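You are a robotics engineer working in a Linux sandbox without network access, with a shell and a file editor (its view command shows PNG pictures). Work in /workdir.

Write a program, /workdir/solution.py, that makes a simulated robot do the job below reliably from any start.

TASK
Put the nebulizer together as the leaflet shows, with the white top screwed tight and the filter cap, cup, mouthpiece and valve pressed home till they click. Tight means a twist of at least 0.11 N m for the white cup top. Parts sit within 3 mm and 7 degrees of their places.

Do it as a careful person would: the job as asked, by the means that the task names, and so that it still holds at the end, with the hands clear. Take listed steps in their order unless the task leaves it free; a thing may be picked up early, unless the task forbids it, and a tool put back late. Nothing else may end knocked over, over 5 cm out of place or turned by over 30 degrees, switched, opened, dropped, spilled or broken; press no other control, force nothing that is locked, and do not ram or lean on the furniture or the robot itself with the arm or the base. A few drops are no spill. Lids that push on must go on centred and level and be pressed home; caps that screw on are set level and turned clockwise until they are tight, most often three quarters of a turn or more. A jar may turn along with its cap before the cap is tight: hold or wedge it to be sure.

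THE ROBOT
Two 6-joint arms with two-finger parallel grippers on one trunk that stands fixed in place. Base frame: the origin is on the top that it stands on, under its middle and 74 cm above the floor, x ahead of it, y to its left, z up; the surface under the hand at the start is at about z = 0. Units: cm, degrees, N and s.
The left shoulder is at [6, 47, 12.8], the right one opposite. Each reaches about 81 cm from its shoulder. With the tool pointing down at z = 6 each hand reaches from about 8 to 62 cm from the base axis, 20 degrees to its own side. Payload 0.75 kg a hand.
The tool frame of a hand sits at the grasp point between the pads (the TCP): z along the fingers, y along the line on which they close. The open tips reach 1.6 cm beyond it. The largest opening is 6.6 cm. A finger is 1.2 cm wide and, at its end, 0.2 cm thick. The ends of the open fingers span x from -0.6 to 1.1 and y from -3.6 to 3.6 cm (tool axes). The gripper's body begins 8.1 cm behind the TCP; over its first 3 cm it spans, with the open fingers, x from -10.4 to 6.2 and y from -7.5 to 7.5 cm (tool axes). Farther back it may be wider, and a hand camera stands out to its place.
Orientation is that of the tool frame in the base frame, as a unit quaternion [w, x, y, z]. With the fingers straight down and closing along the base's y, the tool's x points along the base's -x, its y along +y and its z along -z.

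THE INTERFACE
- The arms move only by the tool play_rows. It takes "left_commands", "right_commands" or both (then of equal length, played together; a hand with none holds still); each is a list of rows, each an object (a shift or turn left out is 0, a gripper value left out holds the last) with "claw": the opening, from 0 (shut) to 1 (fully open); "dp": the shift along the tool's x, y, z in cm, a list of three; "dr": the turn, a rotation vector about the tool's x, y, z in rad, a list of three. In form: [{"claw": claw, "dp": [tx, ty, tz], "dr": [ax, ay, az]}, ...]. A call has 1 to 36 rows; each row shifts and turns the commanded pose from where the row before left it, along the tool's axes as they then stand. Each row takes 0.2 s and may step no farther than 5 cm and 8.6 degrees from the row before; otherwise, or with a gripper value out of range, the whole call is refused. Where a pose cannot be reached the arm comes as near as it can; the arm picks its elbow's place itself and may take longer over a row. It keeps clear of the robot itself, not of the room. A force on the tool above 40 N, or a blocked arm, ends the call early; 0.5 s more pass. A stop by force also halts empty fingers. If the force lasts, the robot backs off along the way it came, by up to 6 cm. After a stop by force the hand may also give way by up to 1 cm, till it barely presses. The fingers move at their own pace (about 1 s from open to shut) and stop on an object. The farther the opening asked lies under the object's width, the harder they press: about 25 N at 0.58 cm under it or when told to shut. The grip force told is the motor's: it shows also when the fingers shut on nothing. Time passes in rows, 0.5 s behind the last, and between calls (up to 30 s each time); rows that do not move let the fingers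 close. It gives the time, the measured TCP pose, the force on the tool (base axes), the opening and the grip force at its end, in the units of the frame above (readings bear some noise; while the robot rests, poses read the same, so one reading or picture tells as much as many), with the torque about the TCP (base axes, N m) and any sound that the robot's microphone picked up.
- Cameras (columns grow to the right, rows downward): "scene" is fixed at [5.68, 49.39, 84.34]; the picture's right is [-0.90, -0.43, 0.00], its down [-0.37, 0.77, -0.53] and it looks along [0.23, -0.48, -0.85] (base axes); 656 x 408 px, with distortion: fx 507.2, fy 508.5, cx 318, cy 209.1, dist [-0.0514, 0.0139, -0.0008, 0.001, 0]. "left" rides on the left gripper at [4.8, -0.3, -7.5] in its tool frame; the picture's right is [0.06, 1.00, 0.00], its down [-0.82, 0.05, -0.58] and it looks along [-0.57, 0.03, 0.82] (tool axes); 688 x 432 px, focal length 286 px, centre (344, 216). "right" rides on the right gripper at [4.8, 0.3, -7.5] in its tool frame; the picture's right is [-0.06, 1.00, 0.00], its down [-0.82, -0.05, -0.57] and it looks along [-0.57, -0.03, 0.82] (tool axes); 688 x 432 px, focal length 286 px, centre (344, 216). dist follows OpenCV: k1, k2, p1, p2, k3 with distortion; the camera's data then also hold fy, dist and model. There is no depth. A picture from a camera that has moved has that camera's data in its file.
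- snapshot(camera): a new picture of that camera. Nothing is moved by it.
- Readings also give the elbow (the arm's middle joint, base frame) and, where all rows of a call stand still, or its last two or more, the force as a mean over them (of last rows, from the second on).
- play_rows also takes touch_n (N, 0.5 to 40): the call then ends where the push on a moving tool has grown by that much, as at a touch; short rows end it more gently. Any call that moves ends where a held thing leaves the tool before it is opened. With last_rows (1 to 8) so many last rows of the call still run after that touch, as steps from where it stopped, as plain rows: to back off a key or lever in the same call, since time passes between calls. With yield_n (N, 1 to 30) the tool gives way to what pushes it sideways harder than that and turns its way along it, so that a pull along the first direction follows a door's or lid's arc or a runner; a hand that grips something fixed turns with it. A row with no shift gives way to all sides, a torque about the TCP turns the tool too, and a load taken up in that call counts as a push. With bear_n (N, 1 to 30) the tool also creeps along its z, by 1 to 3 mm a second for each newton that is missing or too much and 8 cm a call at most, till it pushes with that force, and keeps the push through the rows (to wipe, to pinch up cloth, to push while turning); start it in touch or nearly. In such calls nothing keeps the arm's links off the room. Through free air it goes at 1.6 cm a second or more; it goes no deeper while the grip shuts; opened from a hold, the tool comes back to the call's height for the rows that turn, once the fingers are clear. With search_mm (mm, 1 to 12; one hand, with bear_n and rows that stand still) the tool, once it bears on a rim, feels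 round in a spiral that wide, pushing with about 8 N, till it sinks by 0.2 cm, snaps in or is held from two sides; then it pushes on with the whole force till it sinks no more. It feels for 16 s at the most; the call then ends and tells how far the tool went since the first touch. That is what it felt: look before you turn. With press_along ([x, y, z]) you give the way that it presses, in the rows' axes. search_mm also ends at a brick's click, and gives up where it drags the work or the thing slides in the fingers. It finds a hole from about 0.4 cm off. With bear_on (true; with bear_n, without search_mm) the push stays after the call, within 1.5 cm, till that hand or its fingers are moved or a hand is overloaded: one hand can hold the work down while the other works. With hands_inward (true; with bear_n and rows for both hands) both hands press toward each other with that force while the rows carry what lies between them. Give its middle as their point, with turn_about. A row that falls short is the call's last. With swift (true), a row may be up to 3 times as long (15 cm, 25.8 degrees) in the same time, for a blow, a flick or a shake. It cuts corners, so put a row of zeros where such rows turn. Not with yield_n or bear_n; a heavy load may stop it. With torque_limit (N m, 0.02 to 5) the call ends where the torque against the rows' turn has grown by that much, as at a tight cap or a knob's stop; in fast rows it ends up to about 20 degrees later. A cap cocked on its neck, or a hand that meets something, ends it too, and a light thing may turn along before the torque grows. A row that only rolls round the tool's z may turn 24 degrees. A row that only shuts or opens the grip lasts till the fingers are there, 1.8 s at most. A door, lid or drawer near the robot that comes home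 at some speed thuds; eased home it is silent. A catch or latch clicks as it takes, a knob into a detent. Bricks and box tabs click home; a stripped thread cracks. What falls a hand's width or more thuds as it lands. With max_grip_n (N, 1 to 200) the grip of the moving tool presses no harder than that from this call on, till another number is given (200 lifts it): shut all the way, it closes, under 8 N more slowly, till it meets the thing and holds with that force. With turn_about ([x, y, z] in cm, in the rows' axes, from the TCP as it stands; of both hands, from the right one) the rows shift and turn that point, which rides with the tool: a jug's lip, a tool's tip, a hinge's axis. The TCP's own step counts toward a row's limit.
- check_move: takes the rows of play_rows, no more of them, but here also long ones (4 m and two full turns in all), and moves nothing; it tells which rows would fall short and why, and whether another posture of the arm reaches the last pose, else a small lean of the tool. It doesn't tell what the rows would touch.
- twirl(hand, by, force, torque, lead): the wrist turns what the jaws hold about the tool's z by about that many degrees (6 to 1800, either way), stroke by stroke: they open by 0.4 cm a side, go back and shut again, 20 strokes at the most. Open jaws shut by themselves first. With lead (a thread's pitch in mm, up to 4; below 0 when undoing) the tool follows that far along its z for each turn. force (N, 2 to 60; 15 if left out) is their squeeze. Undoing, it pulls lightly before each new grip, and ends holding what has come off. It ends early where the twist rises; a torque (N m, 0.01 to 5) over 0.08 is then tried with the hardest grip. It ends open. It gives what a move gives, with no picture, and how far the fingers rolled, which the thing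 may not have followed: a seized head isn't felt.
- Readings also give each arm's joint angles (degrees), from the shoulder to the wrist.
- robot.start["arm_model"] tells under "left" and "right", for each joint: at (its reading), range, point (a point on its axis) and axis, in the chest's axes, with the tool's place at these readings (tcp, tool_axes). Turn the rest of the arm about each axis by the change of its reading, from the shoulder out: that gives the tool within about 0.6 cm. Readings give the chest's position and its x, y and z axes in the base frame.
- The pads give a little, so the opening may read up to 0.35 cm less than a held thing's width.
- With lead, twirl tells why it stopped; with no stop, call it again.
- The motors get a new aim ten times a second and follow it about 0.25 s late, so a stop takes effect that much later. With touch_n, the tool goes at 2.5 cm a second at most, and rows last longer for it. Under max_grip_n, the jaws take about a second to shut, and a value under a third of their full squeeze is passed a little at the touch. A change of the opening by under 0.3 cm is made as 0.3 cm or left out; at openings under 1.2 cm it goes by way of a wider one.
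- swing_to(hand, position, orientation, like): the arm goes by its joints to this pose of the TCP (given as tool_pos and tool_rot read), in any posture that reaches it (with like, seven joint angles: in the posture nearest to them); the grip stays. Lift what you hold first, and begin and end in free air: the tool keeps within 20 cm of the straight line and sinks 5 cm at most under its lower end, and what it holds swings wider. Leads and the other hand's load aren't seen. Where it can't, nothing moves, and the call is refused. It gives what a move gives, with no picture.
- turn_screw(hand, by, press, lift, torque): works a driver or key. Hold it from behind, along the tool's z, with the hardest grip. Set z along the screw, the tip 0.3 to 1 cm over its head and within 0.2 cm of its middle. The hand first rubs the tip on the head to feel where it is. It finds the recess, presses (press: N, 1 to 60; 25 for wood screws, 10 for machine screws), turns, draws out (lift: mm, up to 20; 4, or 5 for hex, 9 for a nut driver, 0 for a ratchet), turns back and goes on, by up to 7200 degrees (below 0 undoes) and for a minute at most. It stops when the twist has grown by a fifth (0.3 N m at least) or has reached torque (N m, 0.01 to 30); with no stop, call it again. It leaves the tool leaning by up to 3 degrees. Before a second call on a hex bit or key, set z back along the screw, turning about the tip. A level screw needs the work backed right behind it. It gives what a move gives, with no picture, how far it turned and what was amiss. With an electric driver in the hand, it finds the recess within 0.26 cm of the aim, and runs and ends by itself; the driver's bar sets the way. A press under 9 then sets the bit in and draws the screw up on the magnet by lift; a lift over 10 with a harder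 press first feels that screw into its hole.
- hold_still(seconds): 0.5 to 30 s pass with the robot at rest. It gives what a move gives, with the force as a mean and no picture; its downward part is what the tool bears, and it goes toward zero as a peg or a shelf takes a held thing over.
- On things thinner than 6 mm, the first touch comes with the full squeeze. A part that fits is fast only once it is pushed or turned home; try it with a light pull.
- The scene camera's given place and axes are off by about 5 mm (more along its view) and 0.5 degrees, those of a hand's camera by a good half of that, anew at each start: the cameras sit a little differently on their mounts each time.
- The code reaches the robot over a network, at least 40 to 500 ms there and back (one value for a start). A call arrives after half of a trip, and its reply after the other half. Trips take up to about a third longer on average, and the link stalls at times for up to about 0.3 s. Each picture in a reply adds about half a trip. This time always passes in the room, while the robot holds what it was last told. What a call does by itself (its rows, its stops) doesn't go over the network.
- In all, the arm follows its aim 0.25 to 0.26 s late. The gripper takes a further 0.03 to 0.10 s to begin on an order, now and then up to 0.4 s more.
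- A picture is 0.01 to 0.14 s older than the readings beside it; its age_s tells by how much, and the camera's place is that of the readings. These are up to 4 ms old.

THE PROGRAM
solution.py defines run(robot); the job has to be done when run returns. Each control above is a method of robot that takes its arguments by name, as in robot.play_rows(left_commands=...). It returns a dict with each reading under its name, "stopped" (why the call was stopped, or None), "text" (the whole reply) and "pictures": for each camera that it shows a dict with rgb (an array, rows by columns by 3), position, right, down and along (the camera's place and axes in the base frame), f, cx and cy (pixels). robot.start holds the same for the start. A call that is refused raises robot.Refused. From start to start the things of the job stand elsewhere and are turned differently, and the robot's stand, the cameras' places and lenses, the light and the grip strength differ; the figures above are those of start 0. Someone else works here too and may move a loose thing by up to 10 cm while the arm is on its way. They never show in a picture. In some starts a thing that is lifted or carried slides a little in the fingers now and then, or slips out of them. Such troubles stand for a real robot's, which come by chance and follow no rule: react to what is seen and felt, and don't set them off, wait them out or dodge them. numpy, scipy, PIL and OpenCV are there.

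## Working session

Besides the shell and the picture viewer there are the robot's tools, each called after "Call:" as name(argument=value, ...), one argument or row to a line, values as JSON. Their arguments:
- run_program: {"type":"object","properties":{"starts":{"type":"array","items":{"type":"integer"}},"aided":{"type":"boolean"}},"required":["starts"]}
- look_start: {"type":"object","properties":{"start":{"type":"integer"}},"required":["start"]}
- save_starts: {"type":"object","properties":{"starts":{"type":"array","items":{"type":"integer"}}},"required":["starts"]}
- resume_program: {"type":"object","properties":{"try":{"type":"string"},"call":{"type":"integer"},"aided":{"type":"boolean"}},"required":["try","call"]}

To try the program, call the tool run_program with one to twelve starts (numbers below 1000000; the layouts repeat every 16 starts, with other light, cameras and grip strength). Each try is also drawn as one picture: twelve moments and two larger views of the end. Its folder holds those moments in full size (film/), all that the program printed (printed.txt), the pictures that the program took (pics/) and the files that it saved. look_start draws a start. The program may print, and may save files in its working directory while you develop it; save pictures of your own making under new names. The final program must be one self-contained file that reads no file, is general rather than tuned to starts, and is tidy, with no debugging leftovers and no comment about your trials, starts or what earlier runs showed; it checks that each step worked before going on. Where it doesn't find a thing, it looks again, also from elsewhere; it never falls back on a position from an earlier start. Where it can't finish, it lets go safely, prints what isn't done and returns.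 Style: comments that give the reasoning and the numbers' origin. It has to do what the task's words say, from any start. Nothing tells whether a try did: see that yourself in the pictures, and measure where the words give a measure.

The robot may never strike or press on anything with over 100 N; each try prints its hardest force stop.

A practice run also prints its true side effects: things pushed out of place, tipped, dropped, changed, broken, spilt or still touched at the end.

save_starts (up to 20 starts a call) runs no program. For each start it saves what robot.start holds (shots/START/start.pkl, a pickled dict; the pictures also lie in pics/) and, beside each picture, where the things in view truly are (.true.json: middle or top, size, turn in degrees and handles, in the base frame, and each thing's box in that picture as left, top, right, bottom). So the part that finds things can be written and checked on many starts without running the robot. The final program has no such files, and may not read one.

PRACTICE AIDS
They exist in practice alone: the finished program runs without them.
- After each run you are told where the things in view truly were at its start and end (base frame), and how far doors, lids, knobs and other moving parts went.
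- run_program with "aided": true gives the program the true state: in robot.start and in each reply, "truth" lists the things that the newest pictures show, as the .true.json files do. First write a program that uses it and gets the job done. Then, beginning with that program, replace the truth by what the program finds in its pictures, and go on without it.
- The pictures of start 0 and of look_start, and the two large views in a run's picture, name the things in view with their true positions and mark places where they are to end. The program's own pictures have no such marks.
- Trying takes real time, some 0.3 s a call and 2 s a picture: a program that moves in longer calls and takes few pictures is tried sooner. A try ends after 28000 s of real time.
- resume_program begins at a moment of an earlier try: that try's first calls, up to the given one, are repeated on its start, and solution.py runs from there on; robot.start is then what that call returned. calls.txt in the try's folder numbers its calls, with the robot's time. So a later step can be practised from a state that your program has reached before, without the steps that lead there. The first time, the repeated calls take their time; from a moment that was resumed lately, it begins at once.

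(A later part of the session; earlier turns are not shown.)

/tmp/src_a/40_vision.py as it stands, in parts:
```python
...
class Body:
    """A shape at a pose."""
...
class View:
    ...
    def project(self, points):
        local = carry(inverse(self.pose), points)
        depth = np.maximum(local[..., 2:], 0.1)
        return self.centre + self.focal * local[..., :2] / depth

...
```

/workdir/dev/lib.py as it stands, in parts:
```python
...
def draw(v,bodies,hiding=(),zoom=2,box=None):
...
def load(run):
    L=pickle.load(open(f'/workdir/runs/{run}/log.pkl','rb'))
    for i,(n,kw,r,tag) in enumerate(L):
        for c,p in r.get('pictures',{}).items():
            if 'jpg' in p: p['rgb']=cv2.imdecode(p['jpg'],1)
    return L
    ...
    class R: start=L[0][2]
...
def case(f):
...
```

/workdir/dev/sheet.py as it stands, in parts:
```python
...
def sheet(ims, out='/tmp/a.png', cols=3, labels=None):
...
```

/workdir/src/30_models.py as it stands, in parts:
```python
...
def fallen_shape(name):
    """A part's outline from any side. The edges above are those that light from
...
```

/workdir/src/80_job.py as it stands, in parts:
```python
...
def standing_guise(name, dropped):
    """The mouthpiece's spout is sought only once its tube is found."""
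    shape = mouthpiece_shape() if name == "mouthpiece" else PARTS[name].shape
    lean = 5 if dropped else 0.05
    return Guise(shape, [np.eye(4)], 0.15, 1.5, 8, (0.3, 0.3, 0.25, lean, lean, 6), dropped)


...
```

```bash
cd /workdir/dev && cat > mv2.py <<'E'
"""mv2.py TAG case... : views with the best candidates"""
from lib import *
ims=[]
for c in sys.argv[2:]:
    name,t,V,B=case(f'cases/{c}.pkl'); R=pickle.load(open(f'/tmp/{sys.argv[1]}/{c}.pkl','rb')); print(t)
    R.sort(key=lambda r:-sum((lambda sh,fo: fo-1.5*(fo/sh-fo) if fo else 0)(*s['agree']) for s in r[3]))
    for r in [None]+R[:int(os.environ.get('N',1))]:
        for v in V:
            c0=np.clip(v.project(np.array(t['centre'])),50,(638,382)).round(); box=(c0[0]-50,c0[1]-50,c0[0]+50,c0[1]+50)
            ims.append(draw(v,[Body(standing_guise(name,True).shape if r[0]=='s' else fallen_shape(name),r[1])] if r else [],list(B.values()),3,box))
sheet(ims,cols=5)
E
N=2 python3 mv2.py j1 valve_047_105_77
```

```text
{'name': 'orange valve', 'centre': [34.1, -11.4, 2.0], 'size': [3.0, 3.0, 1.8], 'yaw': -33.0, 'tilt': 135, 'foot_top_z': [0.1, 4.0]}
```

View /tmp/a.png

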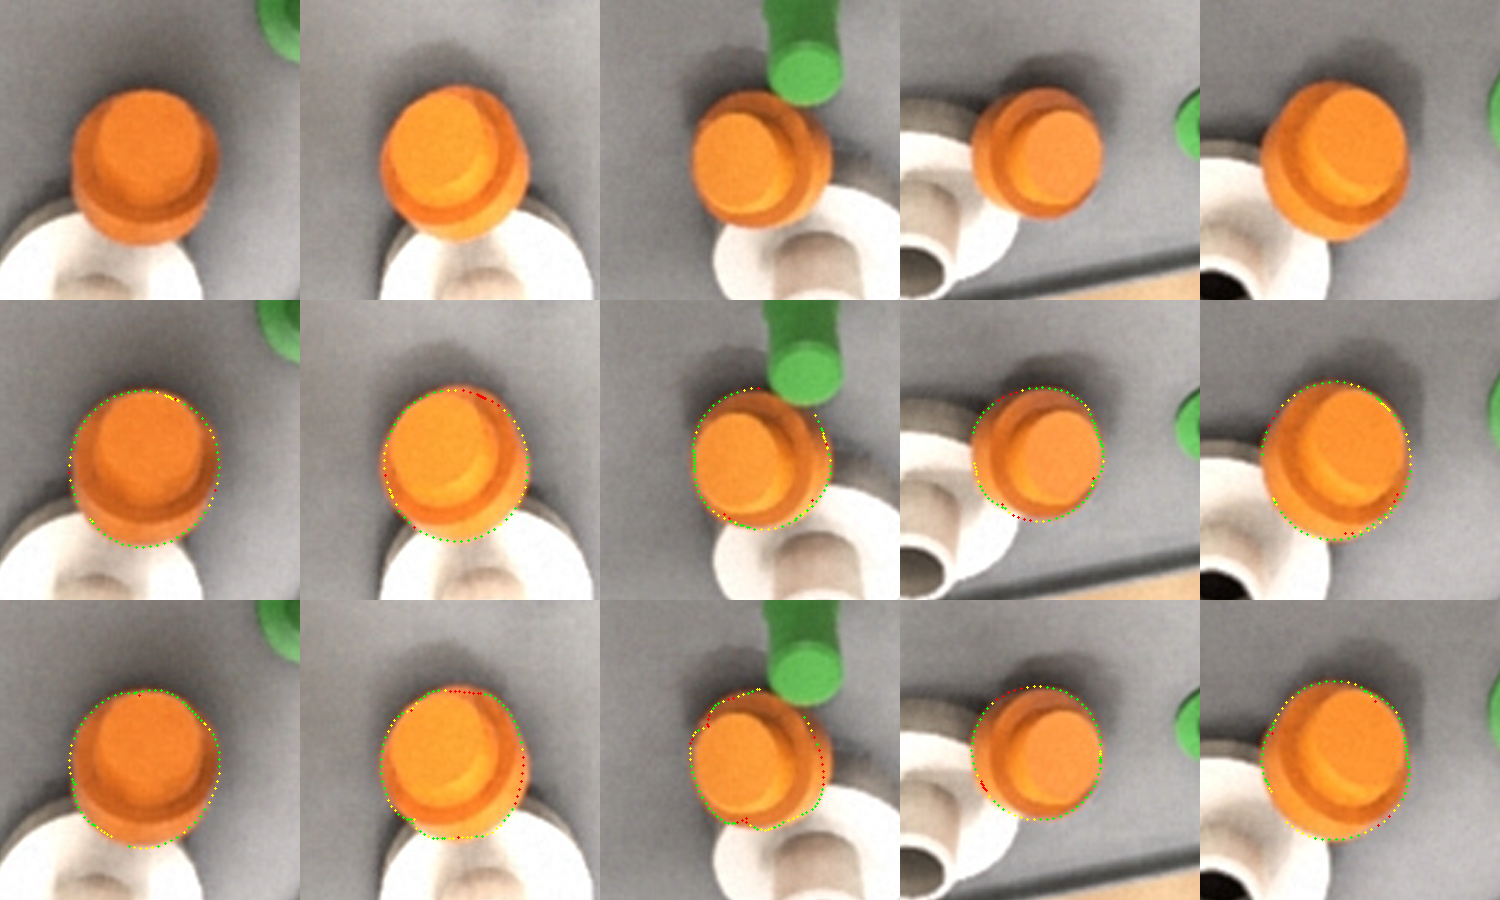

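```bash
cd /workdir && ls dev dev/src dev/backup && wc -l dev/src/* && cat dev/src/60_world.py
```

```text
dev:
a2.py
a3.py
a4.py
ba.py
backup
base.py
build.py
c1.py
c2.py
c3.py
cand.py
cases
cm.py
d1.py
d2.py
d3.py
d4.py
d5.py
e1.py
e10.py
e11.py
e12.py
e13.py
e2.py
e3.py
e4.py
e5.py
e6.py
e7.py
e8.py
e9.py
ed.py
f1.py
f2.py
f3.py
f4.py
f5.py
f6.py
f7.py
f8.py
fin.py
g1.py
g2.py
g3.py
g4.py
g5.py
g6.py
h0.py
h1.py
h2.py
h3.py
j1.py
k1.py
k2.py
k3.py
keep
kin.pkl
kn.py
kv1.py
l1.py
lg.sh
lib.py
m1.py
m2.py
mc.py
me.py
mg.py
mj.py
models_v0.py
ms.py
mv.py
mv2.py
names.py
o1.py
own.py
p1.py
p2.py
p3.py
peek.py
poses2.pkl
pushes.py
pv.py
q1.py
q2.py
r1.py
r2.py
r3.py
r4.py
rec.py
s1.py
s2.py
s3.py
s4.py
sb.py
sc.py
sheet.py
show.py
slides.py
t1.py
tb.sh
tr.py
tw.py
u1.py
u2.py
u3.py
v1.py
v2.py
v3.py
v4.py
vision_v0.py
w1.py
w2.py
w3.py
w4.py
w5.py
w6.py
w7.py
w8.py
w9.py
x1.py
x2.py
x3.py
x4.py
y1.py
y2.py
z1.py
z2.py

dev/backup:
final_027.py
final_034.py
final_040.py
src_v10
src_v11
src_v12
src_v13
src_v7
src_v8
src_v9ls: cannot access 'dev/src': No such file or directory
```

```bash
cd /workdir && sed -n 1,420p dev/src/80_job.py
```

```text
sed: can't read dev/src/80_job.py: No such file or directory
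```

```bash
cd /workdir && ls . src && wc -l src/* && cat src/60_world.py
```

```text
.:
dev
pics
runs
shots
solution.py
src
start0

src:
10_geometry.py
20_shape.py
30_models.py
35_parts.py
40_vision.py
50_arm.py
60_world.py
70_plan.py
80_job.py
    96 src/10_geometry.py
   176 src/20_shape.py
   219 src/30_models.py
    41 src/35_parts.py
   191 src/40_vision.py
   283 src/50_arm.py
   198 src/60_world.py
   177 src/70_plan.py
   703 src/80_job.py
  2084 total
# --------------------------------------------------------------------------
# What is known: one Kalman filter over the arms' errors and the things' poses.
# --------------------------------------------------------------------------

def spread(*deviations):
    return np.diag(np.square(deviations))


# One way in which a thing may show: a shape, its poses on a level floor, the grid (cm) and
# blur (px) with which it is sought, how many of the poses so found are worth fitting, how far
# they may be from the true one, and whether the thing may be propped up at any angle.
Guise = namedtuple("Guise", "shape stances grid blur count deviations propped")

# The share and the number of a thing's edge points that a picture confirms, the squared
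# deviations by which the fit moved it, and the arguments for World.update.
Sighting = namedtuple("Sighting", "share found surprise evidence")


class World:
    def __init__(self, robot, arms, names):
        self.robot, self.arms = robot, arms
        self.things = {}
        self.bases = {}      # for a thing that stands on another, that other
        self.reserved = {}   # for a lost thing, the room in which it may still be
        self.slots, size = {}, 0   # where each arm's and each thing's unknowns lie
        for key in [*arms, *names]:
            length = len(Arm.ERRORS) if key in arms else 6
            self.slots[key] = np.arange(size, size + length)
            size += length
        self.doubt = np.zeros((size, size))
        for arm in arms:
            self.renew(self.slots[arm], Arm.ERRORS)

    def renew(self, slots, deviations):
        """Makes these unknowns independent of all that was seen so far."""
        self.doubt[slots, :] = 0
        self.doubt[:, slots] = 0
        self.doubt[slots, slots] = np.square(deviations)

    def put(self, name, body, deviations, base=None):
        """Enters a thing. If it stands on another, it shares the doubt about that one."""
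        self.things[name], self.bases[name] = body, base
        self.renew(self.slots[name], deviations)
        if base:
            link = np.eye(len(self.doubt))
            link[np.ix_(self.slots[name], self.slots[base])] = self.lever(base, name)
            self.doubt = link @ self.doubt @ link.T

    def loosen(self, name, deviations):
        """Allows for the thing having been moved, along with what stands on it."""
        link = np.zeros((len(self.doubt), 6))
        for other in self.things:
            if name in (other, self.bases[other]):
                link[self.slots[other]] = self.lever(name, other)
        self.doubt += link @ spread(*deviations) @ link.T

    def lever(self, first, second):
        return lever_of((self.things[second].pose - self.things[first].pose)[:3, 3])

    def clearance(self, points, skip=()):
        return min((body.distance(points)
                    for name, body in [*self.things.items(), *self.reserved.items()]
                    if name not in skip), default=99.0)

    def view(self, arm):
        picture = self.robot.snapshot(camera=arm.side)["pictures"][arm.side]
        arm.joints = arm.unchain(camera_pose(picture) @ inverse(arm.mount))
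        arm.errors[Arm.REST] = 0
        self.renew(self.slots[arm][Arm.REST], Arm.ERRORS[Arm.REST])
        view = View(picture, arm.true_camera(arm.errors))
        view.hide_fingers(arm.tool, arm.width)
        if arm.load:
            view.held.append(Body(arm.load.shape, arm.tool @ arm.load.pose))
        return view

    def update(self, slopes, doubt, step, information):
        """Takes in a fit that moved a pose by `step` under the prior `doubt`;
        `slopes` tells how that pose depends on the unknowns."""
        cross = self.doubt @ slopes.T
        change = cross @ np.linalg.solve(doubt, step)
        learnt = np.linalg.solve(np.eye(6) + information @ doubt, information)
        self.doubt -= cross @ learnt @ cross.T
        self.doubt = (self.doubt + self.doubt.T) / 2
        for arm in self.arms:
            arm.errors += change[self.slots[arm]]
        for name, thing in self.things.items():
            thing.pose = nudged(thing.pose, change[self.slots[name]])

    def find_mount(self, arm, picture):
        """Finds how the camera sits on the hand from the fingers in its picture."""
        view = View(picture, nudged(arm.mount, arm.errors[Arm.MOUNT]))
        # The fingers are nearly black; capping the brightness blanks other edges.
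        light = view.channels[..., 0]
        np.minimum(light, 0.6 * np.percentile(light, 75), out=light)
        slopes = np.zeros((6, len(self.doubt)))
        slopes[:, self.slots[arm][Arm.MOUNT]] = -lever_of(-view.pose[:3, 3])
        doubt = slopes @ self.doubt @ slopes.T + spread(0.02, 0.02, 0.04, 0.15, 0.15, 0.15)
        shape, fits = fingers_shape(arm.width), []
        stances = [shift(0, 0, z) for z in (-0.6, -0.3, 0, 0.3, 0.6)]
        for start in view.likely_poses(shape, stances, (0, 0, 0), 1, 0.15, 4)[:3]:
            fingers = Body(shape, start)
            information = view.fit(fingers, doubt)
            fits.append((view.agreement(fingers)[0], fingers.pose, information))
        share, pose, information = max(fits, key=lambda fit: fit[0], default=(0, None, None))
        if share > 0.75:
            self.update(slopes, doubt, step_between(np.eye(4), pose), information)

    def prior(self, arm, view, name):
        """How the thing's apparent pose in the view depends on the unknowns, and its
        covariance. The models' own faults add to that, more so from far away."""
        camera = np.transpose([step_between(view.pose, arm.true_camera(arm.errors + 0.01 * one))
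                               for one in np.eye(len(arm.errors))]) / 0.01
        away = self.things[name].pose[:3, 3] - view.pose[:3, 3]
        slopes = np.zeros((6, len(self.doubt)))
        slopes[:, self.slots[name]] = np.eye(6)
        slopes[:, self.slots[arm]] = -lever_of(away) @ camera
        faults = spread(0.015, 0.015, 0.03, 0.15, 0.15, 0.1) * max(away @ away / 15 ** 2, 1) ** 1.5
        return slopes, slopes @ self.doubt @ slopes.T + faults

    def compare(self, arm, view, name):
        """Fits the thing where it is expected; None if too little of it is in sight."""
        thing = self.things[name]
        others = [*(body for body in self.things.values() if body is not thing), *view.held]
        if len(view.edges_of(thing, others)[0]) < 30:
            return None
        slopes, doubt = self.prior(arm, view, name)
        seen = Body(thing.shape, thing.pose)
        information = view.fit(seen, doubt, others)
        step = step_between(thing.pose, seen.pose)
        surprise = step @ np.linalg.solve(doubt, step)   # 40 is far beyond chance
        share, found = view.agreement(seen, others) if surprise < 40 else (0.0, 0)
        return Sighting(share, found, surprise, (slopes, doubt, step, information))

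    def observe(self, arm, view, name, enough):
        """Takes in a good fit. Returns the share of the thing's edges that the picture
        confirms, or None if too little of it is in sight."""
        sighting = self.compare(arm, view, name)
        if sighting and sighting.share >= enough:
            self.update(*sighting.evidence)
            view.pose = arm.true_camera(arm.errors)
        return sighting and sighting.share

    def check(self, arm, view, name, enough):
        """Like observe. But if that makes for a clearly good fit, it allows for the thing
        having been nudged, or for the hand being farther off than the arm's errors say.
        The other things in the picture then tell which it was."""
        share = self.observe(arm, view, name, enough)
        if share is not None and share < enough:
            doubt, rest = self.doubt.copy(), self.slots[arm][Arm.REST]
            self.doubt[rest, rest] += np.square([0.3, 0.3, 0.15, 0.3, 0.3, 0.5])
            self.loosen(name, (0.3, 0.3, 0.05, 0.3, 0.3, 3))
            again = self.observe(arm, view, name, enough + 0.2) or 0
            log('   nudged?', name, round(share, 2), round(again, 2))  #DEV
            if again >= enough + 0.2:
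                return again
            self.doubt = doubt
        return share

    def search(self, arm, view, name, haunts, enough):
        """Looks for a thing that is not known yet, and takes in the best fit. Each haunt is
        a guise, and the middle and half width of a level square. Returns whether it is found."""
        others, fits = [*self.things.values(), *view.held], []
        for guise, middle, half in haunts:
            for start in view.likely_poses(guise.shape, guise.stances, middle, half,
                                           guise.grid, guise.blur, others)[:guise.count]:
                body = Body(guise.shape, start)
                for _ in range(2 * guise.propped):   # each fit can turn it by some 10 degrees
                    lever = lever_of(body.pose[:3, 3] - body.hull().mean(0))
                    view.fit(body, lever @ spread(*guise.deviations) @ lever.T, others)
                start = body.pose
                self.put(name, body, guise.deviations)
                core = body.hull().mean(0)
                hosts = FURNITURE if core[2] > DECK else TRAYS   # a part may sit on a seat or peg
                if self.clearance([core], [name, *hosts]) < 0.6:
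                    continue   # another thing is there
                share, found, surprise, _ = self.compare(arm, view, name) or (0, 0, 0, None)
                # A thing that is largely hidden could be mistaken for much else.
                whole = guise.shape.outline(carry(inverse(start), view.pose[:3, 3]))[3].sum()
                if min(share, 1.6 * found / whole) >= enough:
                    # An edge that is not there says more than one that is.
                    fits.append((found - 1.5 * (found / share - found) - surprise, guise, start))
                    getattr(self, 'cands', []).append((fits[-1][0], share, found, whole, surprise, nudged(start, _[2])))  #DEV
        self.things.pop(name, None)
        if fits:
            _, guise, start = max(fits, key=lambda fit: fit[0])
            self.put(name, Body(guise.shape, start), guise.deviations)
            self.observe(arm, view, name, enough)
        log('   search', name, sorted((round(f[0]) for f in fits), reverse=True)[:4], fits and (start[:3, 3], round(tilt_of(start))))  #DEV
        return bool(fits)


def lever_of(away):
    """Turns a step about one point into the same motion about a point `away` from it."""
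    matrix = np.eye(6)
    matrix[:3, 3:] = np.radians(np.cross(np.eye(3), away)).T
    return matrix
```

```bash
cd /workdir && sed -n 1,400p src/80_job.py
```

```text
# --------------------------------------------------------------------------
# The job.
# --------------------------------------------------------------------------

JOSTLED = (0.15, 0.15, 0, 0, 0, 1)   # how far the work may shift a light thing on the table


def standing_guise(name, dropped):
    """The mouthpiece's spout is sought only once its tube is found."""
    shape = mouthpiece_shape() if name == "mouthpiece" else PARTS[name].shape
    lean = 5 if dropped else 0.05
    return Guise(shape, [np.eye(4)], 0.15, 1.5, 8, (0.3, 0.3, 0.25, lean, lean, 6), dropped)


def fallen_guise(name):
    shape, stances = fallen_shape(name), []
    for tilt, roll in FALLS[name]:
        pose = turn("x", tilt) @ turn("z", roll) @ shift(0, 0, -PARTS[name].height / 2)
        yaws = range(0, 360 if tilt < 180 else PARTS[name].period or 1, 15)
        stances += [turn("z", yaw) @ Body(shape, pose).resting(0) for yaw in yaws]
    return Guise(shape, stances, 0.3, 2.5, 30, (0.3, 0.3, 0.3, 7, 7, 7), True)


class Bench:
    """Gets the hands about, and keeps track of where everything is."""

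    def __init__(self, robot):
        self.arms = [Arm(robot, "left"), Arm(robot, "right")]
        self.world = World(robot, self.arms, [*FURNITURE, *PARTS])
        self.things = self.world.things
        self.furniture = dict(FURNITURE)   # the compressor's shape grows with each part
        self.parked = set()
        self.missed = {}      # things that a picture did not show, and where they should be
        self.unseen = set()   # parts that were let go, and that no picture has shown since
        self.sought = set()   # things that were looked for since the last part went home
        for arm in self.arms:
            self.world.find_mount(arm, robot.start["pictures"][arm.side])

    def seat(self, name, above=0.0):
        return self.things["compressor"].pose @ shift(*PARTS[name].seat) @ shift(0, 0, above)

    # ---- Getting about ----

    def safe_height(self, arm):
        """For the TCP: the fingertips or the load pass 3 cm above all but the leaflet."""
        tops = [self.furniture["compressor"].hull(),
                *(self.things[name].hull() for name in PARTS if name in self.things),
                *(room.hull() for room in self.world.reserved.values())]
        hanging = arm.load.hull()[:, 2].max() if arm.load else 0
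        return np.concatenate(tops)[:, 2].max() + 3 + max(hanging, 2)

    def park(self, arm):
        """Draws the hand back to before its shoulder."""
        if arm not in self.parked:
            arm.travel(hand_at(arm.shoulder + (20, 0, 9), 0, 0), self.safe_height(arm))
            self.parked.add(arm)

    def go(self, arm, pose):
        for other in self.arms:
            if other is not arm:
                self.park(other)
        self.parked.discard(arm)
        arm.travel(arm.raised(pose), self.safe_height(arm))

    # ---- Looking ----

    @staticmethod
    def enough(name):
        return PARTS[name].enough if name in PARTS else 0.58

    def look(self, arm):
        """Takes a picture and checks all that should be in it."""
        view = self.world.view(arm)
        for name in [*FURNITURE, *PARTS]:
            if name in self.things and self.things[name] is not arm.fence:
                share = self.world.check(arm, view, name, self.enough(name) - 0.05)
                if share is not None:
                    view.shares[name] = share
                    self.missed.pop(name, None)
                    if share < 0.35:   # as much as chance edges give
                        self.miss(name)
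                    elif self.sees(name, view):
                        self.unseen.discard(name)
        log('   look', arm.side, ' '.join(f'{k[:5]}={v:.2f}' for k, v in view.shares.items())); keep(self, arm, view)  #DEV
        return view

    def miss(self, name):
        self.missed[name] = self.things[name].pose[:3, 3]

    def sees(self, name, *views):
        return np.mean([view.shares.get(name, 0) for view in views]) >= self.enough(name) - 0.05

    def look_at(self, point, distance, slant=0, aside=0):
        arm, pose = best_viewpoint(self.world, point, distance, slant, aside)
        self.go(arm, pose)
        if arm.width < WIDEST - 0.5 and not arm.load:
            arm.jaws(WIDEST)
        return arm, self.look(arm)

    def look_round(self, name, distance, slant=0, asides=(-25, 25, 0)):
        """Pictures of a known thing from several sides."""
        views = []
        for aside in asides:
            views.append(self.look_at(self.things[name].pose[:3, 3], distance, slant, aside)[1])
            if name in self.missed:
                break
        return views

    def search(self, arm, view, name, middle, half, dropped=False):
        """Looks for a thing in one picture. A part that was dropped may lean or lie,
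        and it may have landed on the compressor or even part way on its seat."""
        if name in FURNITURE:
            yaws = {"compressor": range(0, 360, 10),
                    "leaflet": range(-126, -53, 6)}.get(name, range(0, 90, 10))
            standing = Guise(self.furniture[name], [turn("z", yaw) for yaw in yaws], 0.8, 4, 8,
                             (0.8, 0.8, 0.03, 0.05, 0.05, 6), False)
            haunts = [(standing, (*middle[:2], 0), half)]
        else:
            standing, low = standing_guise(name, dropped), (*middle[:2], 0.25)
            haunts = [(standing, low, half)]   # 0.25 will do for a tray and for the table
            if dropped:
                part, fallen = PARTS[name], fallen_guise(name)
                deck = carry(self.things["compressor"].pose, DECK * UP)
                haunts += [(fallen, low, half), (standing, deck, 8), (fallen, deck, 8)]
                haunts += [(standing, self.seat(name, height)[:3, 3], 1)
                           for height in np.arange(0, part.proud + part.entry + 0.2, 0.45)]
        if not self.world.search(arm, view, name, haunts, self.enough(name)):
            return False
        self.missed.pop(name, None)
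        if name == "mouthpiece" and self.things[name].shape is standing.shape:
            self.find_spout([view])
        return True

    def find(self, name, around):
        """Looks for a thing round a point, and then ever farther afield, till pictures
        from other sides bear a find out. Returns whether it is found."""
        log('-- find', name, around)  #DEV
        self.sought.add(name)
        self.things.pop(name, None)
        if name in PARTS and np.hypot(*(self.seat(name)[:3, 3] - around)[:2]) < 4:
            around = self.reserve_seat(name)
        distance, half, asides = (22, 12, (-30, 30)) if name in PARTS else (32, 16, (25,))
        spots = list(lattice((18, 32, 46), range(-45, 46, 15), [0]))   # all that the hands reach
        if name in PARTS:
            spots.append(carry(self.things["compressor"].pose, DECK * UP))
        spots.sort(key=lambda spot: np.hypot(*(spot - around)[:2]))
        for point, aside in [(around, 0), (around, -45), *product(spots, [0])]:
            self.missed[name] = around
            with suppress(OutOfReach):
                arm, view = self.look_at(point, distance, aside=aside)
                if self.search(arm, view, name, point, half, dropped=True):
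                    views = self.look_round(name, distance - 2, asides=asides)
                    if self.sees(name, *views) and name not in self.missed:
                        report(self, name)  #DEV
                        self.world.reserved.pop(name, None)
                        return True
            self.things.pop(name, None)
        self.missed[name] = around
        return False

    def reserve_seat(self, name):
        """A part that was lost over its seat may stand on it, loose and cocked. Keeps the
        hands out of that room, and returns its middle."""
        part, room = PARTS[name], Shape()
        height = part.proud + part.entry + part.height
        room.tube(0, height, SOLID, np.hypot(*part.shape.hull()[:, :2].T).max() + 0.5)
        self.world.reserved[name] = Body(room, self.seat(name))
        return self.seat(name, height / 2)[:3, 3]

    def survey(self):
        """Finds the trays, one before each arm, what is on them, the compressor between
        them and the leaflet behind it. Each search begins halfway out in the hands' reach.
        A part that is not seen now is sought later."""
        self.survey_tray("right tray", -24, list(PARTS)[3:])
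        if not self.find("compressor", np.array([31.0, 0, 3])):
            raise Trouble("the compressor was not found")
        self.find("leaflet", self.things["compressor"].pose[:3, 3] + (12, 0, 0))
        for arm in self.arms:
            arm.fence = self.things.get("leaflet")
        self.survey_tray("left tray", 24, list(PARTS)[:3])

    def survey_tray(self, tray, y, names):
        middle = np.array([30.0, y, 0])
        if self.find(tray, middle):
            middle = self.things[tray].pose[:3, 3]
        for aside in (0, -40, 40):
            if not set(names) <= set(self.things):
                arm, view = self.look_at(middle, 24, aside=aside)
                for name in names:
                    if name not in self.things and not self.search(arm, view, name, middle, 8):
                        self.missed[name] = middle
        if {tray, "mouthpiece"} <= set(self.things) and "mouthpiece" in names:   # it is on a peg
            peg = (inverse(self.things[tray].pose) @ self.things["mouthpiece"].pose)[:3, 3]
            self.things[tray].shape = self.things[tray].shape.joined(peg_shape(), peg)

    def find_spout(self, views):
        """Turns the mouthpiece to where its spout stands out most from what lies beside it."""
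        body, spout = self.things["mouthpiece"], spout_shape()
        body.shape = mouthpiece_shape()

        def contrast(pose):   # chance edges give 0.3
            steps = [view.contrasts(Body(spout, pose), (0.5, 0, -0.5), self.things.values())
                     for view in views]
            return np.sum(np.abs(np.concatenate(steps)) - 0.3)
        body.pose = max((body.pose @ turn("z", yaw) for yaw in range(0, 360, 2)), key=contrast)
        body.shape = PARTS["mouthpiece"].shape
        self.world.renew(self.world.slots["mouthpiece"][5:], [2])

    def find_foot(self, views):
        """Turns the cup to where the bevels of its square foot lie on thin bright lines."""
        cup, foot, yaws = self.things["cup"], foot_shape(), np.arange(0, 90, 0.5)
        scores = np.array([
            np.mean([view.contrasts(Body(foot, cup.pose @ turn("z", yaw)), (-0.5, 1, -0.5)).mean()
                     for view in views]) for yaw in yaws])
        peak = np.maximum(scores - scores.max() / 2, 0) @ np.exp(4j * np.radians(yaws))
        cup.pose = cup.pose @ turn("z", np.angle(peak, deg=True) / 4)
        self.world.renew(self.world.slots["cup"][5:], [0.1])

    def track(self, arm):
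        """Looks round, and finds how the held part sits in the fingers."""
        view, load = self.look(arm), arm.load
        local = copy.copy(view)
        local.pose = inverse(arm.tool) @ view.pose
        others = [Body(body.shape, inverse(arm.tool) @ body.pose) for body in self.things.values()]

        def fitted(slide, swing):
            seen = Body(load.shape, shift(*PINCH - slide * arm.tool[2, :3]) @ turn("y", swing)
                        @ shift(*-PINCH) @ load.settled)
            lever = lever_of(seen.pose[:3, 3] - PINCH)
            doubt = lever @ spread(0.06, 0.03, 0.08, 0.7, 1.5, 0.7) @ lever.T
            if load.name == "mouthpiece":   # its spout shows how far it has rolled on the pads
                doubt[3:, 3:] += 2.5 ** 2 * np.outer(seen.pose[:3, 2], seen.pose[:3, 2])
            local.fit(seen, doubt, others)
            return local.agreement(seen, others, 1.0)[0], seen.pose
        (share, pose), boldness = fitted(0, 0), 0
        # It may have slid down between the pads, or have swung about them. The bolder the
        # guess, the better it must fit. Too little of a thin part shows to tell a small swing.
        slides, swings = np.arange(-0.6, 1.7, 0.2), np.outer(np.arange(4, 41, 4), (-1, 1)).ravel()
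        for guesses, gain, thin in ((product([0], (-3, 3)), 0.05, ("filter", "baffle")),
                                    (product(slides, [0]), 0.1, ()),
                                    (product(slides, swings[:6]), 0.15, ("filter",)),
                                    (product(slides, swings[6:]), 0.2, ("filter",))):
            needed = max(share - boldness + gain, 0.7)
            if needed < 0.92 and load.name not in thin:
                other = max((fitted(*guess) for guess in guesses), key=lambda fit: fit[0])
                log('   wide track', gain, round(share, 2), round(other[0], 2), step_between(load.pose, other[1]))  #DEV
                if other[0] > needed:
                    (share, pose), boldness = other, gain
                    load.settled = pose
        log('   track', round(share, 2), step_between(load.pose, pose), 'w', arm.width, arm.reply[arm.side + '_gripper_force'])  #DEV
        if share > 0.45:
            load.pose = pose
        keep(self, arm, view)  #DEV
        return view


class Job(Bench):
    """Puts the parts on the compressor."""

    def __init__(self, robot):
        super().__init__(robot)
        self.fitted = []
        self.twists = []     # the torques read while the top was turned
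        self.tight = False

    def holder(self):
        return next((arm for arm in self.arms if arm.load), None)

    def watch(self, arm, name):
        """Looks, and breaks off if a thing that the hand is about to work among is gone."""
        view = self.look(arm)
        if {name, "compressor", *(set(PARTS) - self.sought)} & set(self.missed):
            raise Trouble("something has been moved")
        return view

    def pick(self, arm, name, grasp, yaw=0.0):
        """Takes a part; `grasp` is the tool's pose in the part's frame."""
        part, body = PARTS[name], self.things[name]

        def above(height):
            return shift(0, 0, height) @ body.pose @ grasp
        # The last picture from above the part comes with the fingertips still clear of it.
        tips = carry(above(0), PINCH)[2]
        head = body.hull()[:, 2].max() - tips
        self.go(arm, above(max(head + 3, 7.5 - tips)))
        arm.jaws(opening(name))
        for height in (head + 1.3, 0.6, 0, None):
            if not self.sees(name, self.watch(arm, name)):
                self.miss(name)
                raise Trouble(f"the {name} is not as it was seen")
            if height is not None:
                arm.move(above(height), pace=0.8)
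                log('   miss', step_between(above(height), arm.tool))  #DEV
        report(self, name)  #DEV
        arm.jaws(0, max_grip_n=part.grip)
        log('   shut', arm.width, arm.reply[arm.side + '_gripper_force'])  #DEV
        if not 0.55 * part.width < arm.width < part.width + 0.4:
            self.miss(name)
            raise Trouble(f"the fingers did not get hold of the {name}")
        del self.things[name]
        pose = inverse(arm.tool) @ body.pose
        pose[1, 3] -= carry(pose, carry(grasp, PINCH) * UP)[1]   # the fingers centre it
        shape = squeezed_filter_shape(arm.width, pose[1, :3]) if name == "filter" else body.shape
        arm.load = Load(name, shape, pose, yaw)
        arm.move(shift(0, 0, 3) @ arm.tool, pace=0.6, free=False)
        for other in self.things:
            self.world.loosen(other, JOSTLED)
        self.track(arm)
        arm.load.settled = arm.load.pose

    def release(self, arm):
        load, arm.load = arm.load, None
        head = carry(arm.tool, load.hull())[:, 2].max() - carry(arm.tool, PINCH)[2]
        arm.jaws(opening(load.name))
        self.look(arm)
        arm.rise(head + 1.5)
        self.look(arm)

    def set_down(self, arm):
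        """Puts the held part on a tray."""
        load = arm.load
        pose = best_putting(self.world, load.name, [(0, arm, inverse(load.pose))])[2]
        log('set down', load.name, arm.side, 180 - round(tilt_of(pose @ inverse(load.pose))), round(tilt_of(pose)), pose[:3, 3])  #DEV

        def above(height):
            return shift(0, 0, height) @ pose @ inverse(load.pose)
        self.go(arm, above(4))
        self.track(arm)
        for height in (1.5, 0.5, 0):
            arm.move(above(height), pace=0.5, free=height > 0)
        self.missed[load.name] = pose[:3, 3]   # it may yet topple or roll
        self.release(arm)

    def stand_up(self, name):
        """Takes a part that has fallen or is hemmed in, and puts it on a tray."""
        arm, grasp, _ = best_putting(self.world, name, holds_on(self.world, name))
        log('stand up', name, arm.side, round(tilt_of(self.things[name].pose)), 180 - round(tilt_of(self.things[name].pose @ grasp)), round(tilt_of(_)))  #DEV
        self.pick(arm, name, grasp)
        self.set_down(arm)

    def study(self, name):
        """Finds out all about a standing part's pose that its seat asks for."""
        body = self.things[name]
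        if body.pose[2, 3] < DECK + 0.5 and tilt_of(body.pose) < 8:   # it is on a level floor
            rim = shift(0, 0, PARTS[name].height)   # of which the pictures tell most
            self.world.loosen(name, tilt_of(body.pose) * np.array([0.04, 0.04, 0.04, 0, 0, 0]))
            body.pose = upright(body.pose @ rim) @ inverse(rim)
            self.world.renew(self.world.slots[name][3:5], [0.3, 0.3])
        else:   # it may be cocked on its seat or peg
            self.world.loosen(name, (0.1, 0.1, 0.2, 3, 3, 0))
        if name == "cup":   # its foot shows only from low down
            self.find_foot(self.look_round(name, 18, slant=42))
        if name == "mouthpiece":
            self.find_spout(self.look_round(name, 21, asides=(-35, 35)))
        if name in self.missed:
            raise Trouble(f"the {name} has been moved")
        report(self, name)  #DEV

    def bring(self, name):
        """Takes the part so that it can go on its seat; returns False if it lies too badly.
        If no hand can turn the mouthpiece far enough on the way, it is first set there
        turned, and then taken again."""
        body = self.things[name]
        # Off its peg the mouthpiece hardly balances, so it is also taken as it leans on its spout.
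        if tilt_of(body.pose) > (50 if name == "mouthpiece" else 8):
            return False
        if tilt_of(body.pose) < 25:
            self.study(name)
        seat = self.seat(name, PARTS[name].proud)
        _, arm, grasp, place = best_grasp(self.world, name, body.pose, [seat])
        if arm is None and name == "mouthpiece":
            halfway = [pose for pose in (seat @ turn("z", yaw) for yaw in range(45, 360, 45))
                       if best_grasp(self.world, name, pose, [seat])[0] < 3]
            _, arm, grasp, place = best_grasp(self.world, name, body.pose, halfway)
        if arm is None:
            return False
        log('   plan', round(_, 2), arm.side, round(180 - tilt_of(grasp)), round(tilt_of(body.pose)))  #DEV
        self.pick(arm, name, grasp, heading((inverse(seat) @ place)[:, 0]))
        if name == "mouthpiece":   # it will be held upright
            arm.load.shape = PARTS[name].shape
        return True

    def can_place(self, arm):
        """Whether the hand still gets to the seat, though its load may have swung."""
        load, part = arm.load, PARTS[arm.load.name]
        tool = self.seat(load.name, part.proud) @ turn("z", load.yaw) @ inverse(load.pose)
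        joints = arm.joints_for(shift(0, 0, part.entry + 1) @ tool)
        return self.world.clearance(carry(tool, PALM)) > 0 and arm.can_hold(joints, 10, 0)

    def place(self, arm):
        """Sets the held part on its seat, pushes it home if it clicks, and lets go.
        Returns False if it is only set there to be taken again."""
        load, name, part = arm.load, arm.load.name, PARTS[arm.load.name]

        def above(height):
            return self.seat(name, part.proud + height) @ turn("z", load.yaw) @ inverse(load.pose)

        def too_high(height):
            return step_between(above(height), arm.tool)[2]
        # From either side the part does not hide its seat.
```

```bash
cd /workdir && sed -n 400,710p src/80_job.py
```

```text
        # From either side the part does not hide its seat.
        self.go(arm, above(part.entry + 2.5) @ shift(0, 4.5, 0))
        views = [self.track(arm)]
        if "compressor" not in self.missed:
            arm.travel(arm.raised(above(part.entry + 2.5) @ shift(0, -4.5, 0)), 0)
            views.append(self.track(arm))
        if not any(self.sees("compressor", view) for view in views):
            self.miss("compressor")
        for height in (1.8, 1.1, 0.65, 0.35):
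            if "compressor" in self.missed:
                raise Trouble("the compressor has been moved")
            if not self.can_place(arm):
                raise Trouble(f"the {name} has swung too far in the fingers")
            arm.move(above(part.entry + height), pace=0.8)
            self.track(arm)
            log('   miss', step_between(above(part.entry + height), arm.tool))  #DEV
        arm.line_up(above(part.entry + 0.35))
        log('   lined', step_between(above(part.entry + height), arm.tool))  #DEV
        for height in np.linspace(part.entry, 0, int(part.entry / 0.7) + 2)[1:]:
            arm.move(above(height), pace=0.25, free=False)
            log('   in', round(height, 2), step_between(above(height), arm.tool), arm.reply[arm.side + '_force'])  #DEV
            if too_high(height) > 0.8:
                break
        final = not part.period or abs(wrapped(load.yaw, part.period)) < 1
        if final and not arm.clicked:   # with little more than friction takes, to force nothing
            arm.bear_down(12, too_high(0) + 2 * part.proud)
        else:
            arm.relax()
        self.world.loosen("compressor", JOSTLED)
        self.track(arm)
        log('   rest', step_between(above(0), arm.tool))  #DEV
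        snug = 1.15 if name == "mouthpiece" else 0.5   # from this height on it may bind
        if too_high(0) > snug and not arm.clicked:
            load.refusals += 1
            if name == "cup":   # its square foot has 4 degrees of play: try to either side
                load.pose = load.pose @ turn("z", 5 * load.refusals * (-1) ** load.refusals)
                load.settled = load.pose
            raise Trouble(f"the {name} does not go in")
        if final and name in CLICKING and not arm.clicked:
            arm.bear_down(40, part.proud + 0.7)
            log('   pushed', step_between(above(0), arm.tool))  #DEV
        if final and name == "mouthpiece":   # the push may turn it, or the compressor under it
            for _ in range(3):
                self.world.loosen("compressor", JOSTLED)
                self.track(arm)
                log('   twist', step_between(above(0), arm.tool))  #DEV
                if abs(step_between(above(0), arm.tool)[5]) < 2:
                    break
                arm.move(above(too_high(0) - 0.2), free=False)
                arm.relax()
        loose = 0 if final else too_high(0)   # unpushed, the mouthpiece sticks where it is let go
        self.expect(name, arm.tool @ load.pose, 0 if arm.clicked else part.proud + loose)
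        self.release(arm)
        report(self, name)  #DEV
        return final

    def expect(self, name, pose, height):
        """Has the next pictures look for the part on its seat, turned like `pose`."""
        seat = self.seat(name, height)
        body = Body(PARTS[name].shape, seat @ turn("z", heading((inverse(seat) @ pose)[:, 0])))
        self.world.loosen("compressor", JOSTLED)
        doubt = (0.08, 0.08, 0.2 if height else 0.1, 1.5, 1.5, 2)
        self.world.put(name, body, doubt, base="compressor")
        self.unseen.add(name)

    def press(self, name):
        """Presses a part from above with the fingertips: till it clicks, or if it has
        clicked already, just enough to set it level."""
        part, (width, depth) = PARTS[name], CLICKING[name]
        proud, force = (0, 25) if self.fast(name) else (part.proud, 45)
        head = self.seat(name, part.height)[:3, 3]
        arm, yaw, pitch = best_reach(self.world, head, width, [0], name)
        log('press', name, arm.side, pitch)  #DEV
        # Leaning fingertips touch a flat top with their lower corners.
        touch = np.array([0.05 + 0.04 * min(pitch, 10) * (depth == 0), 0, 0.1 - depth])

        def above(height):
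            rim = carry(self.things[name].pose, part.height * UP)
            rim[2] = self.seat(name, proud + part.height + height)[2, 3]
            return hand_at(rim, yaw, pitch) @ shift(*-touch)
        self.go(arm, above(depth + 2.8))
        self.watch(arm, name)
        arm.jaws(width, max_grip_n=200)
        for height in (1.7, 1.0, 0.45):
            arm.move(above(depth + height), pace=0.6)
            self.look(arm)
            log('   miss', step_between(above(depth + height), arm.tool))  #DEV
        arm.line_up(above(depth + 0.45))
        arm.move(above(0), pace=0.3)
        log('   on', step_between(above(0), arm.tool))  #DEV
        arm.bear_down(force, proud + 0.35 + max(step_between(above(0), arm.tool)[2], 0))
        self.expect(name, self.things[name].pose, 0 if self.fast(name) else proud)
        arm.rise(depth + 2.5)
        arm.jaws(WIDEST)
        self.look(arm)
        report(self, name)  #DEV
        if not self.fast(name):
            raise Trouble(f"the {name} did not click")

    def square(self):
        """Looks at the seated mouthpiece from above, since it may have rolled on the pads
        unseen. If that has used up over half of the task's 7 degrees, turns it back."""
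        name, hold = "mouthpiece", 3.85   # just above the spout
        arm, yaw, pitch = best_reach(self.world, self.seat(name, hold)[:3, 3], WIDEST,
                                     [-15, 15], name)

        def at(angle, height):
            return hand_at(self.seat(name, hold + height)[:3, 3], yaw + angle, pitch)
        self.go(arm, at(0, 4))
        arm.jaws(WIDEST)
        for strokes_left in (3, 2, 1, 0):
            self.world.loosen(name, (0, 0, 0, 0, 0, 3))
            for height in (2.7, 1.4):
                arm.move(at(0, height), pace=0.8)
                self.watch(arm, name)
            askew = heading((inverse(self.seat(name)) @ self.things[name].pose)[:, 0])
            log('   askew', round(askew, 1), arm.side, pitch); report(self, name); report(self, 'compressor')  #DEV
            if abs(askew) < 4 or not strokes_left:
                break
            swing = np.clip(askew / 2, -15, 15)
            arm.move(at(swing, 0), pace=0.6)
            arm.jaws(0, max_grip_n=PARTS[name].grip)
            arm.move(at(-swing, 0), free=False)
            log('   squared', arm.width, arm.reply[arm.side + '_torque'])  #DEV
            arm.relax()
            arm.jaws(WIDEST)
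            self.expect(name, self.things[name].pose @ turn("z", -swing), 0)   # the pads slip some

    def screw(self):
        """Turns the top clockwise, stroke by stroke, till it is tight.

        The cup's square foot keeps the cup from turning along, and a push from above keeps
        the compressor from it. Torque readings scatter by 0.025 N m, so the top counts as
        tight once a mean of them passes the task's 0.11 N m by four standard errors."""
        swing = 54   # to either side; the thread has two turns of 3 mm, and up to one is idle
        arm, yaw, pitch = best_reach(self.world, self.seat("top", 0.8)[:3, 3], WIDEST,
                                     [-swing, 0, swing], "top")
        log('screw', arm.side, pitch)  #DEV

        def at(angle, height):
            return hand_at(self.seat("top", 0.8 + height)[:3, 3], yaw + angle, pitch)
        self.go(arm, at(swing, 5.5))
        arm.jaws(WIDEST)
        for height in (3, 0.6):
            self.watch(arm, "top")
            arm.move(at(swing, height), pace=0.8)
        for _ in range(14):   # over four turns
            self.watch(arm, "top")
            arm.move(at(swing, 0), pace=0.6)
            level = step_between(at(swing, 0), arm.tool)[2]
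            log('   miss', step_between(at(swing, 0), arm.tool))  #DEV
            arm.jaws(0, max_grip_n=12)
            angle = swing
            while angle > -swing and not self.tight:
                angle -= 12 if self.gain(1) < 0.06 and self.gain(3) < 0.04 else 2.5
                arm.move(at(angle, level + 0.3 * (angle - swing) / 360), free=False, push=6)
                self.twists.append(-arm.tool[:3, 2] @ arm.reply[arm.side + "_torque"])
                self.tight = any(self.gain(count) > 0.11 + 0.1 / count ** 0.5
                                 for count in (2, 4, 8))
                log('   turn', angle, '%.3f %.3f' % (self.twists[-1], self.gain(1)), step_between(at(angle, 0), arm.tool), arm.width, arm.reply[arm.side + '_gripper_force'])  #DEV
            arm.relax()
            arm.jaws(WIDEST)
            self.world.loosen("top", (0.05, 0.05, 0.15, 1, 1, 0))
            self.world.loosen("compressor", JOSTLED)
            self.look(arm)
            report(self, 'top')  #DEV
            if self.tight:
                break
            arm.follow([arm.joints_for(at(back, 0.6)) for back in np.arange(angle, swing + 1, 6)])
        arm.rise(4.5)
        self.look(arm)
        if not self.tight:
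            raise Trouble("the top did not get tight")

    def gain(self, count):
        """By how much the last torques exceed those of the first two strokes, which are
        little but the wrist's friction."""
        return np.mean(self.twists[-count:]) - np.median(self.twists[:18]) if self.twists else 0

    def sits(self, name, play=0.0):
        """Whether the part's middle is within the task's 3 mm and 7 degrees of its place.
        One that is yet to go home may stand `play` higher, and turned as far as can be put
        right on the seat: if it binds there, taking it off would lift the compressor."""
        part, askew = PARTS[name], 25 if play else 7
        middle = shift(0, 0, part.height / 2)
        off = inverse(self.seat(name) @ middle) @ self.things[name].pose @ middle
        log('   off', name, off[:3, 3], round(tilt_of(off), 1), round(heading(off[:, 0]), 1))  #DEV
        # No part gets below its stop. It only seems so if a fit mixes up a rim's two edges.
        off[2, 3] -= np.clip(off[2, 3], -0.5, play)
        return (name not in self.missed and np.linalg.norm(off[:3, 3]) < 0.3 and tilt_of(off) < 7
                and (not part.period or abs(wrapped(heading(off[:, 0]), part.period)) < askew))

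    def fast(self, name):
        return self.tight if name == "top" else any(arm.clicked for arm in self.arms)

    def find_missed(self, name):
        """Finds what the work on this part needs, and what else may have got in its way."""
        for other in [*FURNITURE, *PARTS]:
            needed = other in (name, "compressor")
            if other in self.missed and (needed or not (other in self.sought or self.holder())):
                if not self.find(other, self.missed[other]) and needed:
                    raise Hopeless(f"the {other} was not found")

    def fit(self, name):
        """One attempt to bring a part home from wherever it is."""
        part = PARTS[name]
        play = 1.5 * part.proud
        self.find_missed(name)
        if not (self.holder() or self.fast(name) or self.sits(name, play) or self.bring(name)):
            self.stand_up(name)
            return
        arm = self.holder()
        # A part that was refused five times cannot lie in the fingers as it seems to.
        if arm and (arm.load.refusals == 5 or not self.can_place(arm)):
            self.set_down(arm)
            return
        if arm and not self.place(arm):
            return
        if not self.fast(name):
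            self.confirm(name, play)
            if name == "top":
                self.screw()
            if name in CLICKING:
                self.press(name)
        elif name == "valve" or (name in CLICKING and not self.sits(name)):
            self.press(name)   # the valve and the mouthpiece can click while still a little cocked
        if name == "mouthpiece":
            self.square()
        self.confirm(name)
        del self.things[name]
        self.furniture["compressor"] = self.furniture["compressor"].joined(part.shape, part.seat)
        self.things["compressor"].shape = self.furniture["compressor"]
        self.fitted.append(name)
        self.sought -= set(self.things)
        for arm in self.arms:
            arm.clicked = False

    def confirm(self, name, play=0.0):
        """Makes sure that the part sits; heights show best in slanting pictures.
        A click or a rising twist vouches for a part that is hard to make out."""
        for aside in (-30, 30, 0, None):
            if self.sits(name, play) and (self.fast(name) or name not in self.unseen):
                return
            if aside is not None:
                if self.fast(name):   # begin afresh, lest one bad fit lead to the next
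                    self.expect(name, self.things[name].pose, 0)
                else:
                    self.world.loosen(name, (0.1, 0.1, 0.2, 1, 1, 2))
                self.look_at(self.things[name].pose[:3, 3], 19, slant=abs(aside) + 5, aside=aside)
                report(self, name)  #DEV
        if name in self.unseen:
            self.miss(name)
        raise Trouble(f"the {name} does not sit right")

    def recover(self, name):
        """After a mishap: eases off, frees the fingers, and notes a part that has fallen."""
        for arm in set(self.arms) - self.parked:
            with suppress(Trouble):
                arm.relax()
                if arm.load and arm.clicked:   # lifting it now would lift the compressor
                    self.expect(name, arm.tool @ arm.load.pose, 0)
                    self.release(arm)
            if not arm.load:
                arm.jaws(min(arm.width + 0.6, WIDEST))
            if not (name in self.things or self.holder()):
                self.missed.setdefault(name, arm.tool[:3, 3] * (1, 1, 0))

    def assemble(self):
        self.survey()
        for name in self.things: report(self, name)  #DEV
        for name in PARTS:
            cause = Trouble(f"the {name} could not be stood up")
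            for _ in range(14):   # enough to take a part anew twice, with five tries each time
                log('== fit', name, _)  #DEV
                try:
                    self.fit(name)
                except Trouble as trouble:
                    print(name, 'TROUBLE', trouble); log('TROUBLE', trouble)  #DEV
                    cause = trouble
                    self.recover(name)
                if name in self.fitted or isinstance(cause, Hopeless):
                    break
            if name not in self.fitted:
                raise cause

    def withdraw(self):
        """Puts back what a hand still holds, and draws both hands clear."""
        for arm in sorted(self.arms, key=lambda arm: arm in self.parked):
            if arm.load:
                with suppress(Trouble):
                    self.set_down(arm)
            with suppress(Trouble):
                self.park(arm)


def run(robot):
    job = Job(robot)
    try:
        job.assemble()
        print("The nebulizer is put together.")
    except Trouble as trouble:
        undone = ", ".join(name for name in PARTS if name not in job.fitted)
        print(f"Stopped, because {trouble}. Not fitted: {undone}.")
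    job.withdraw()
```

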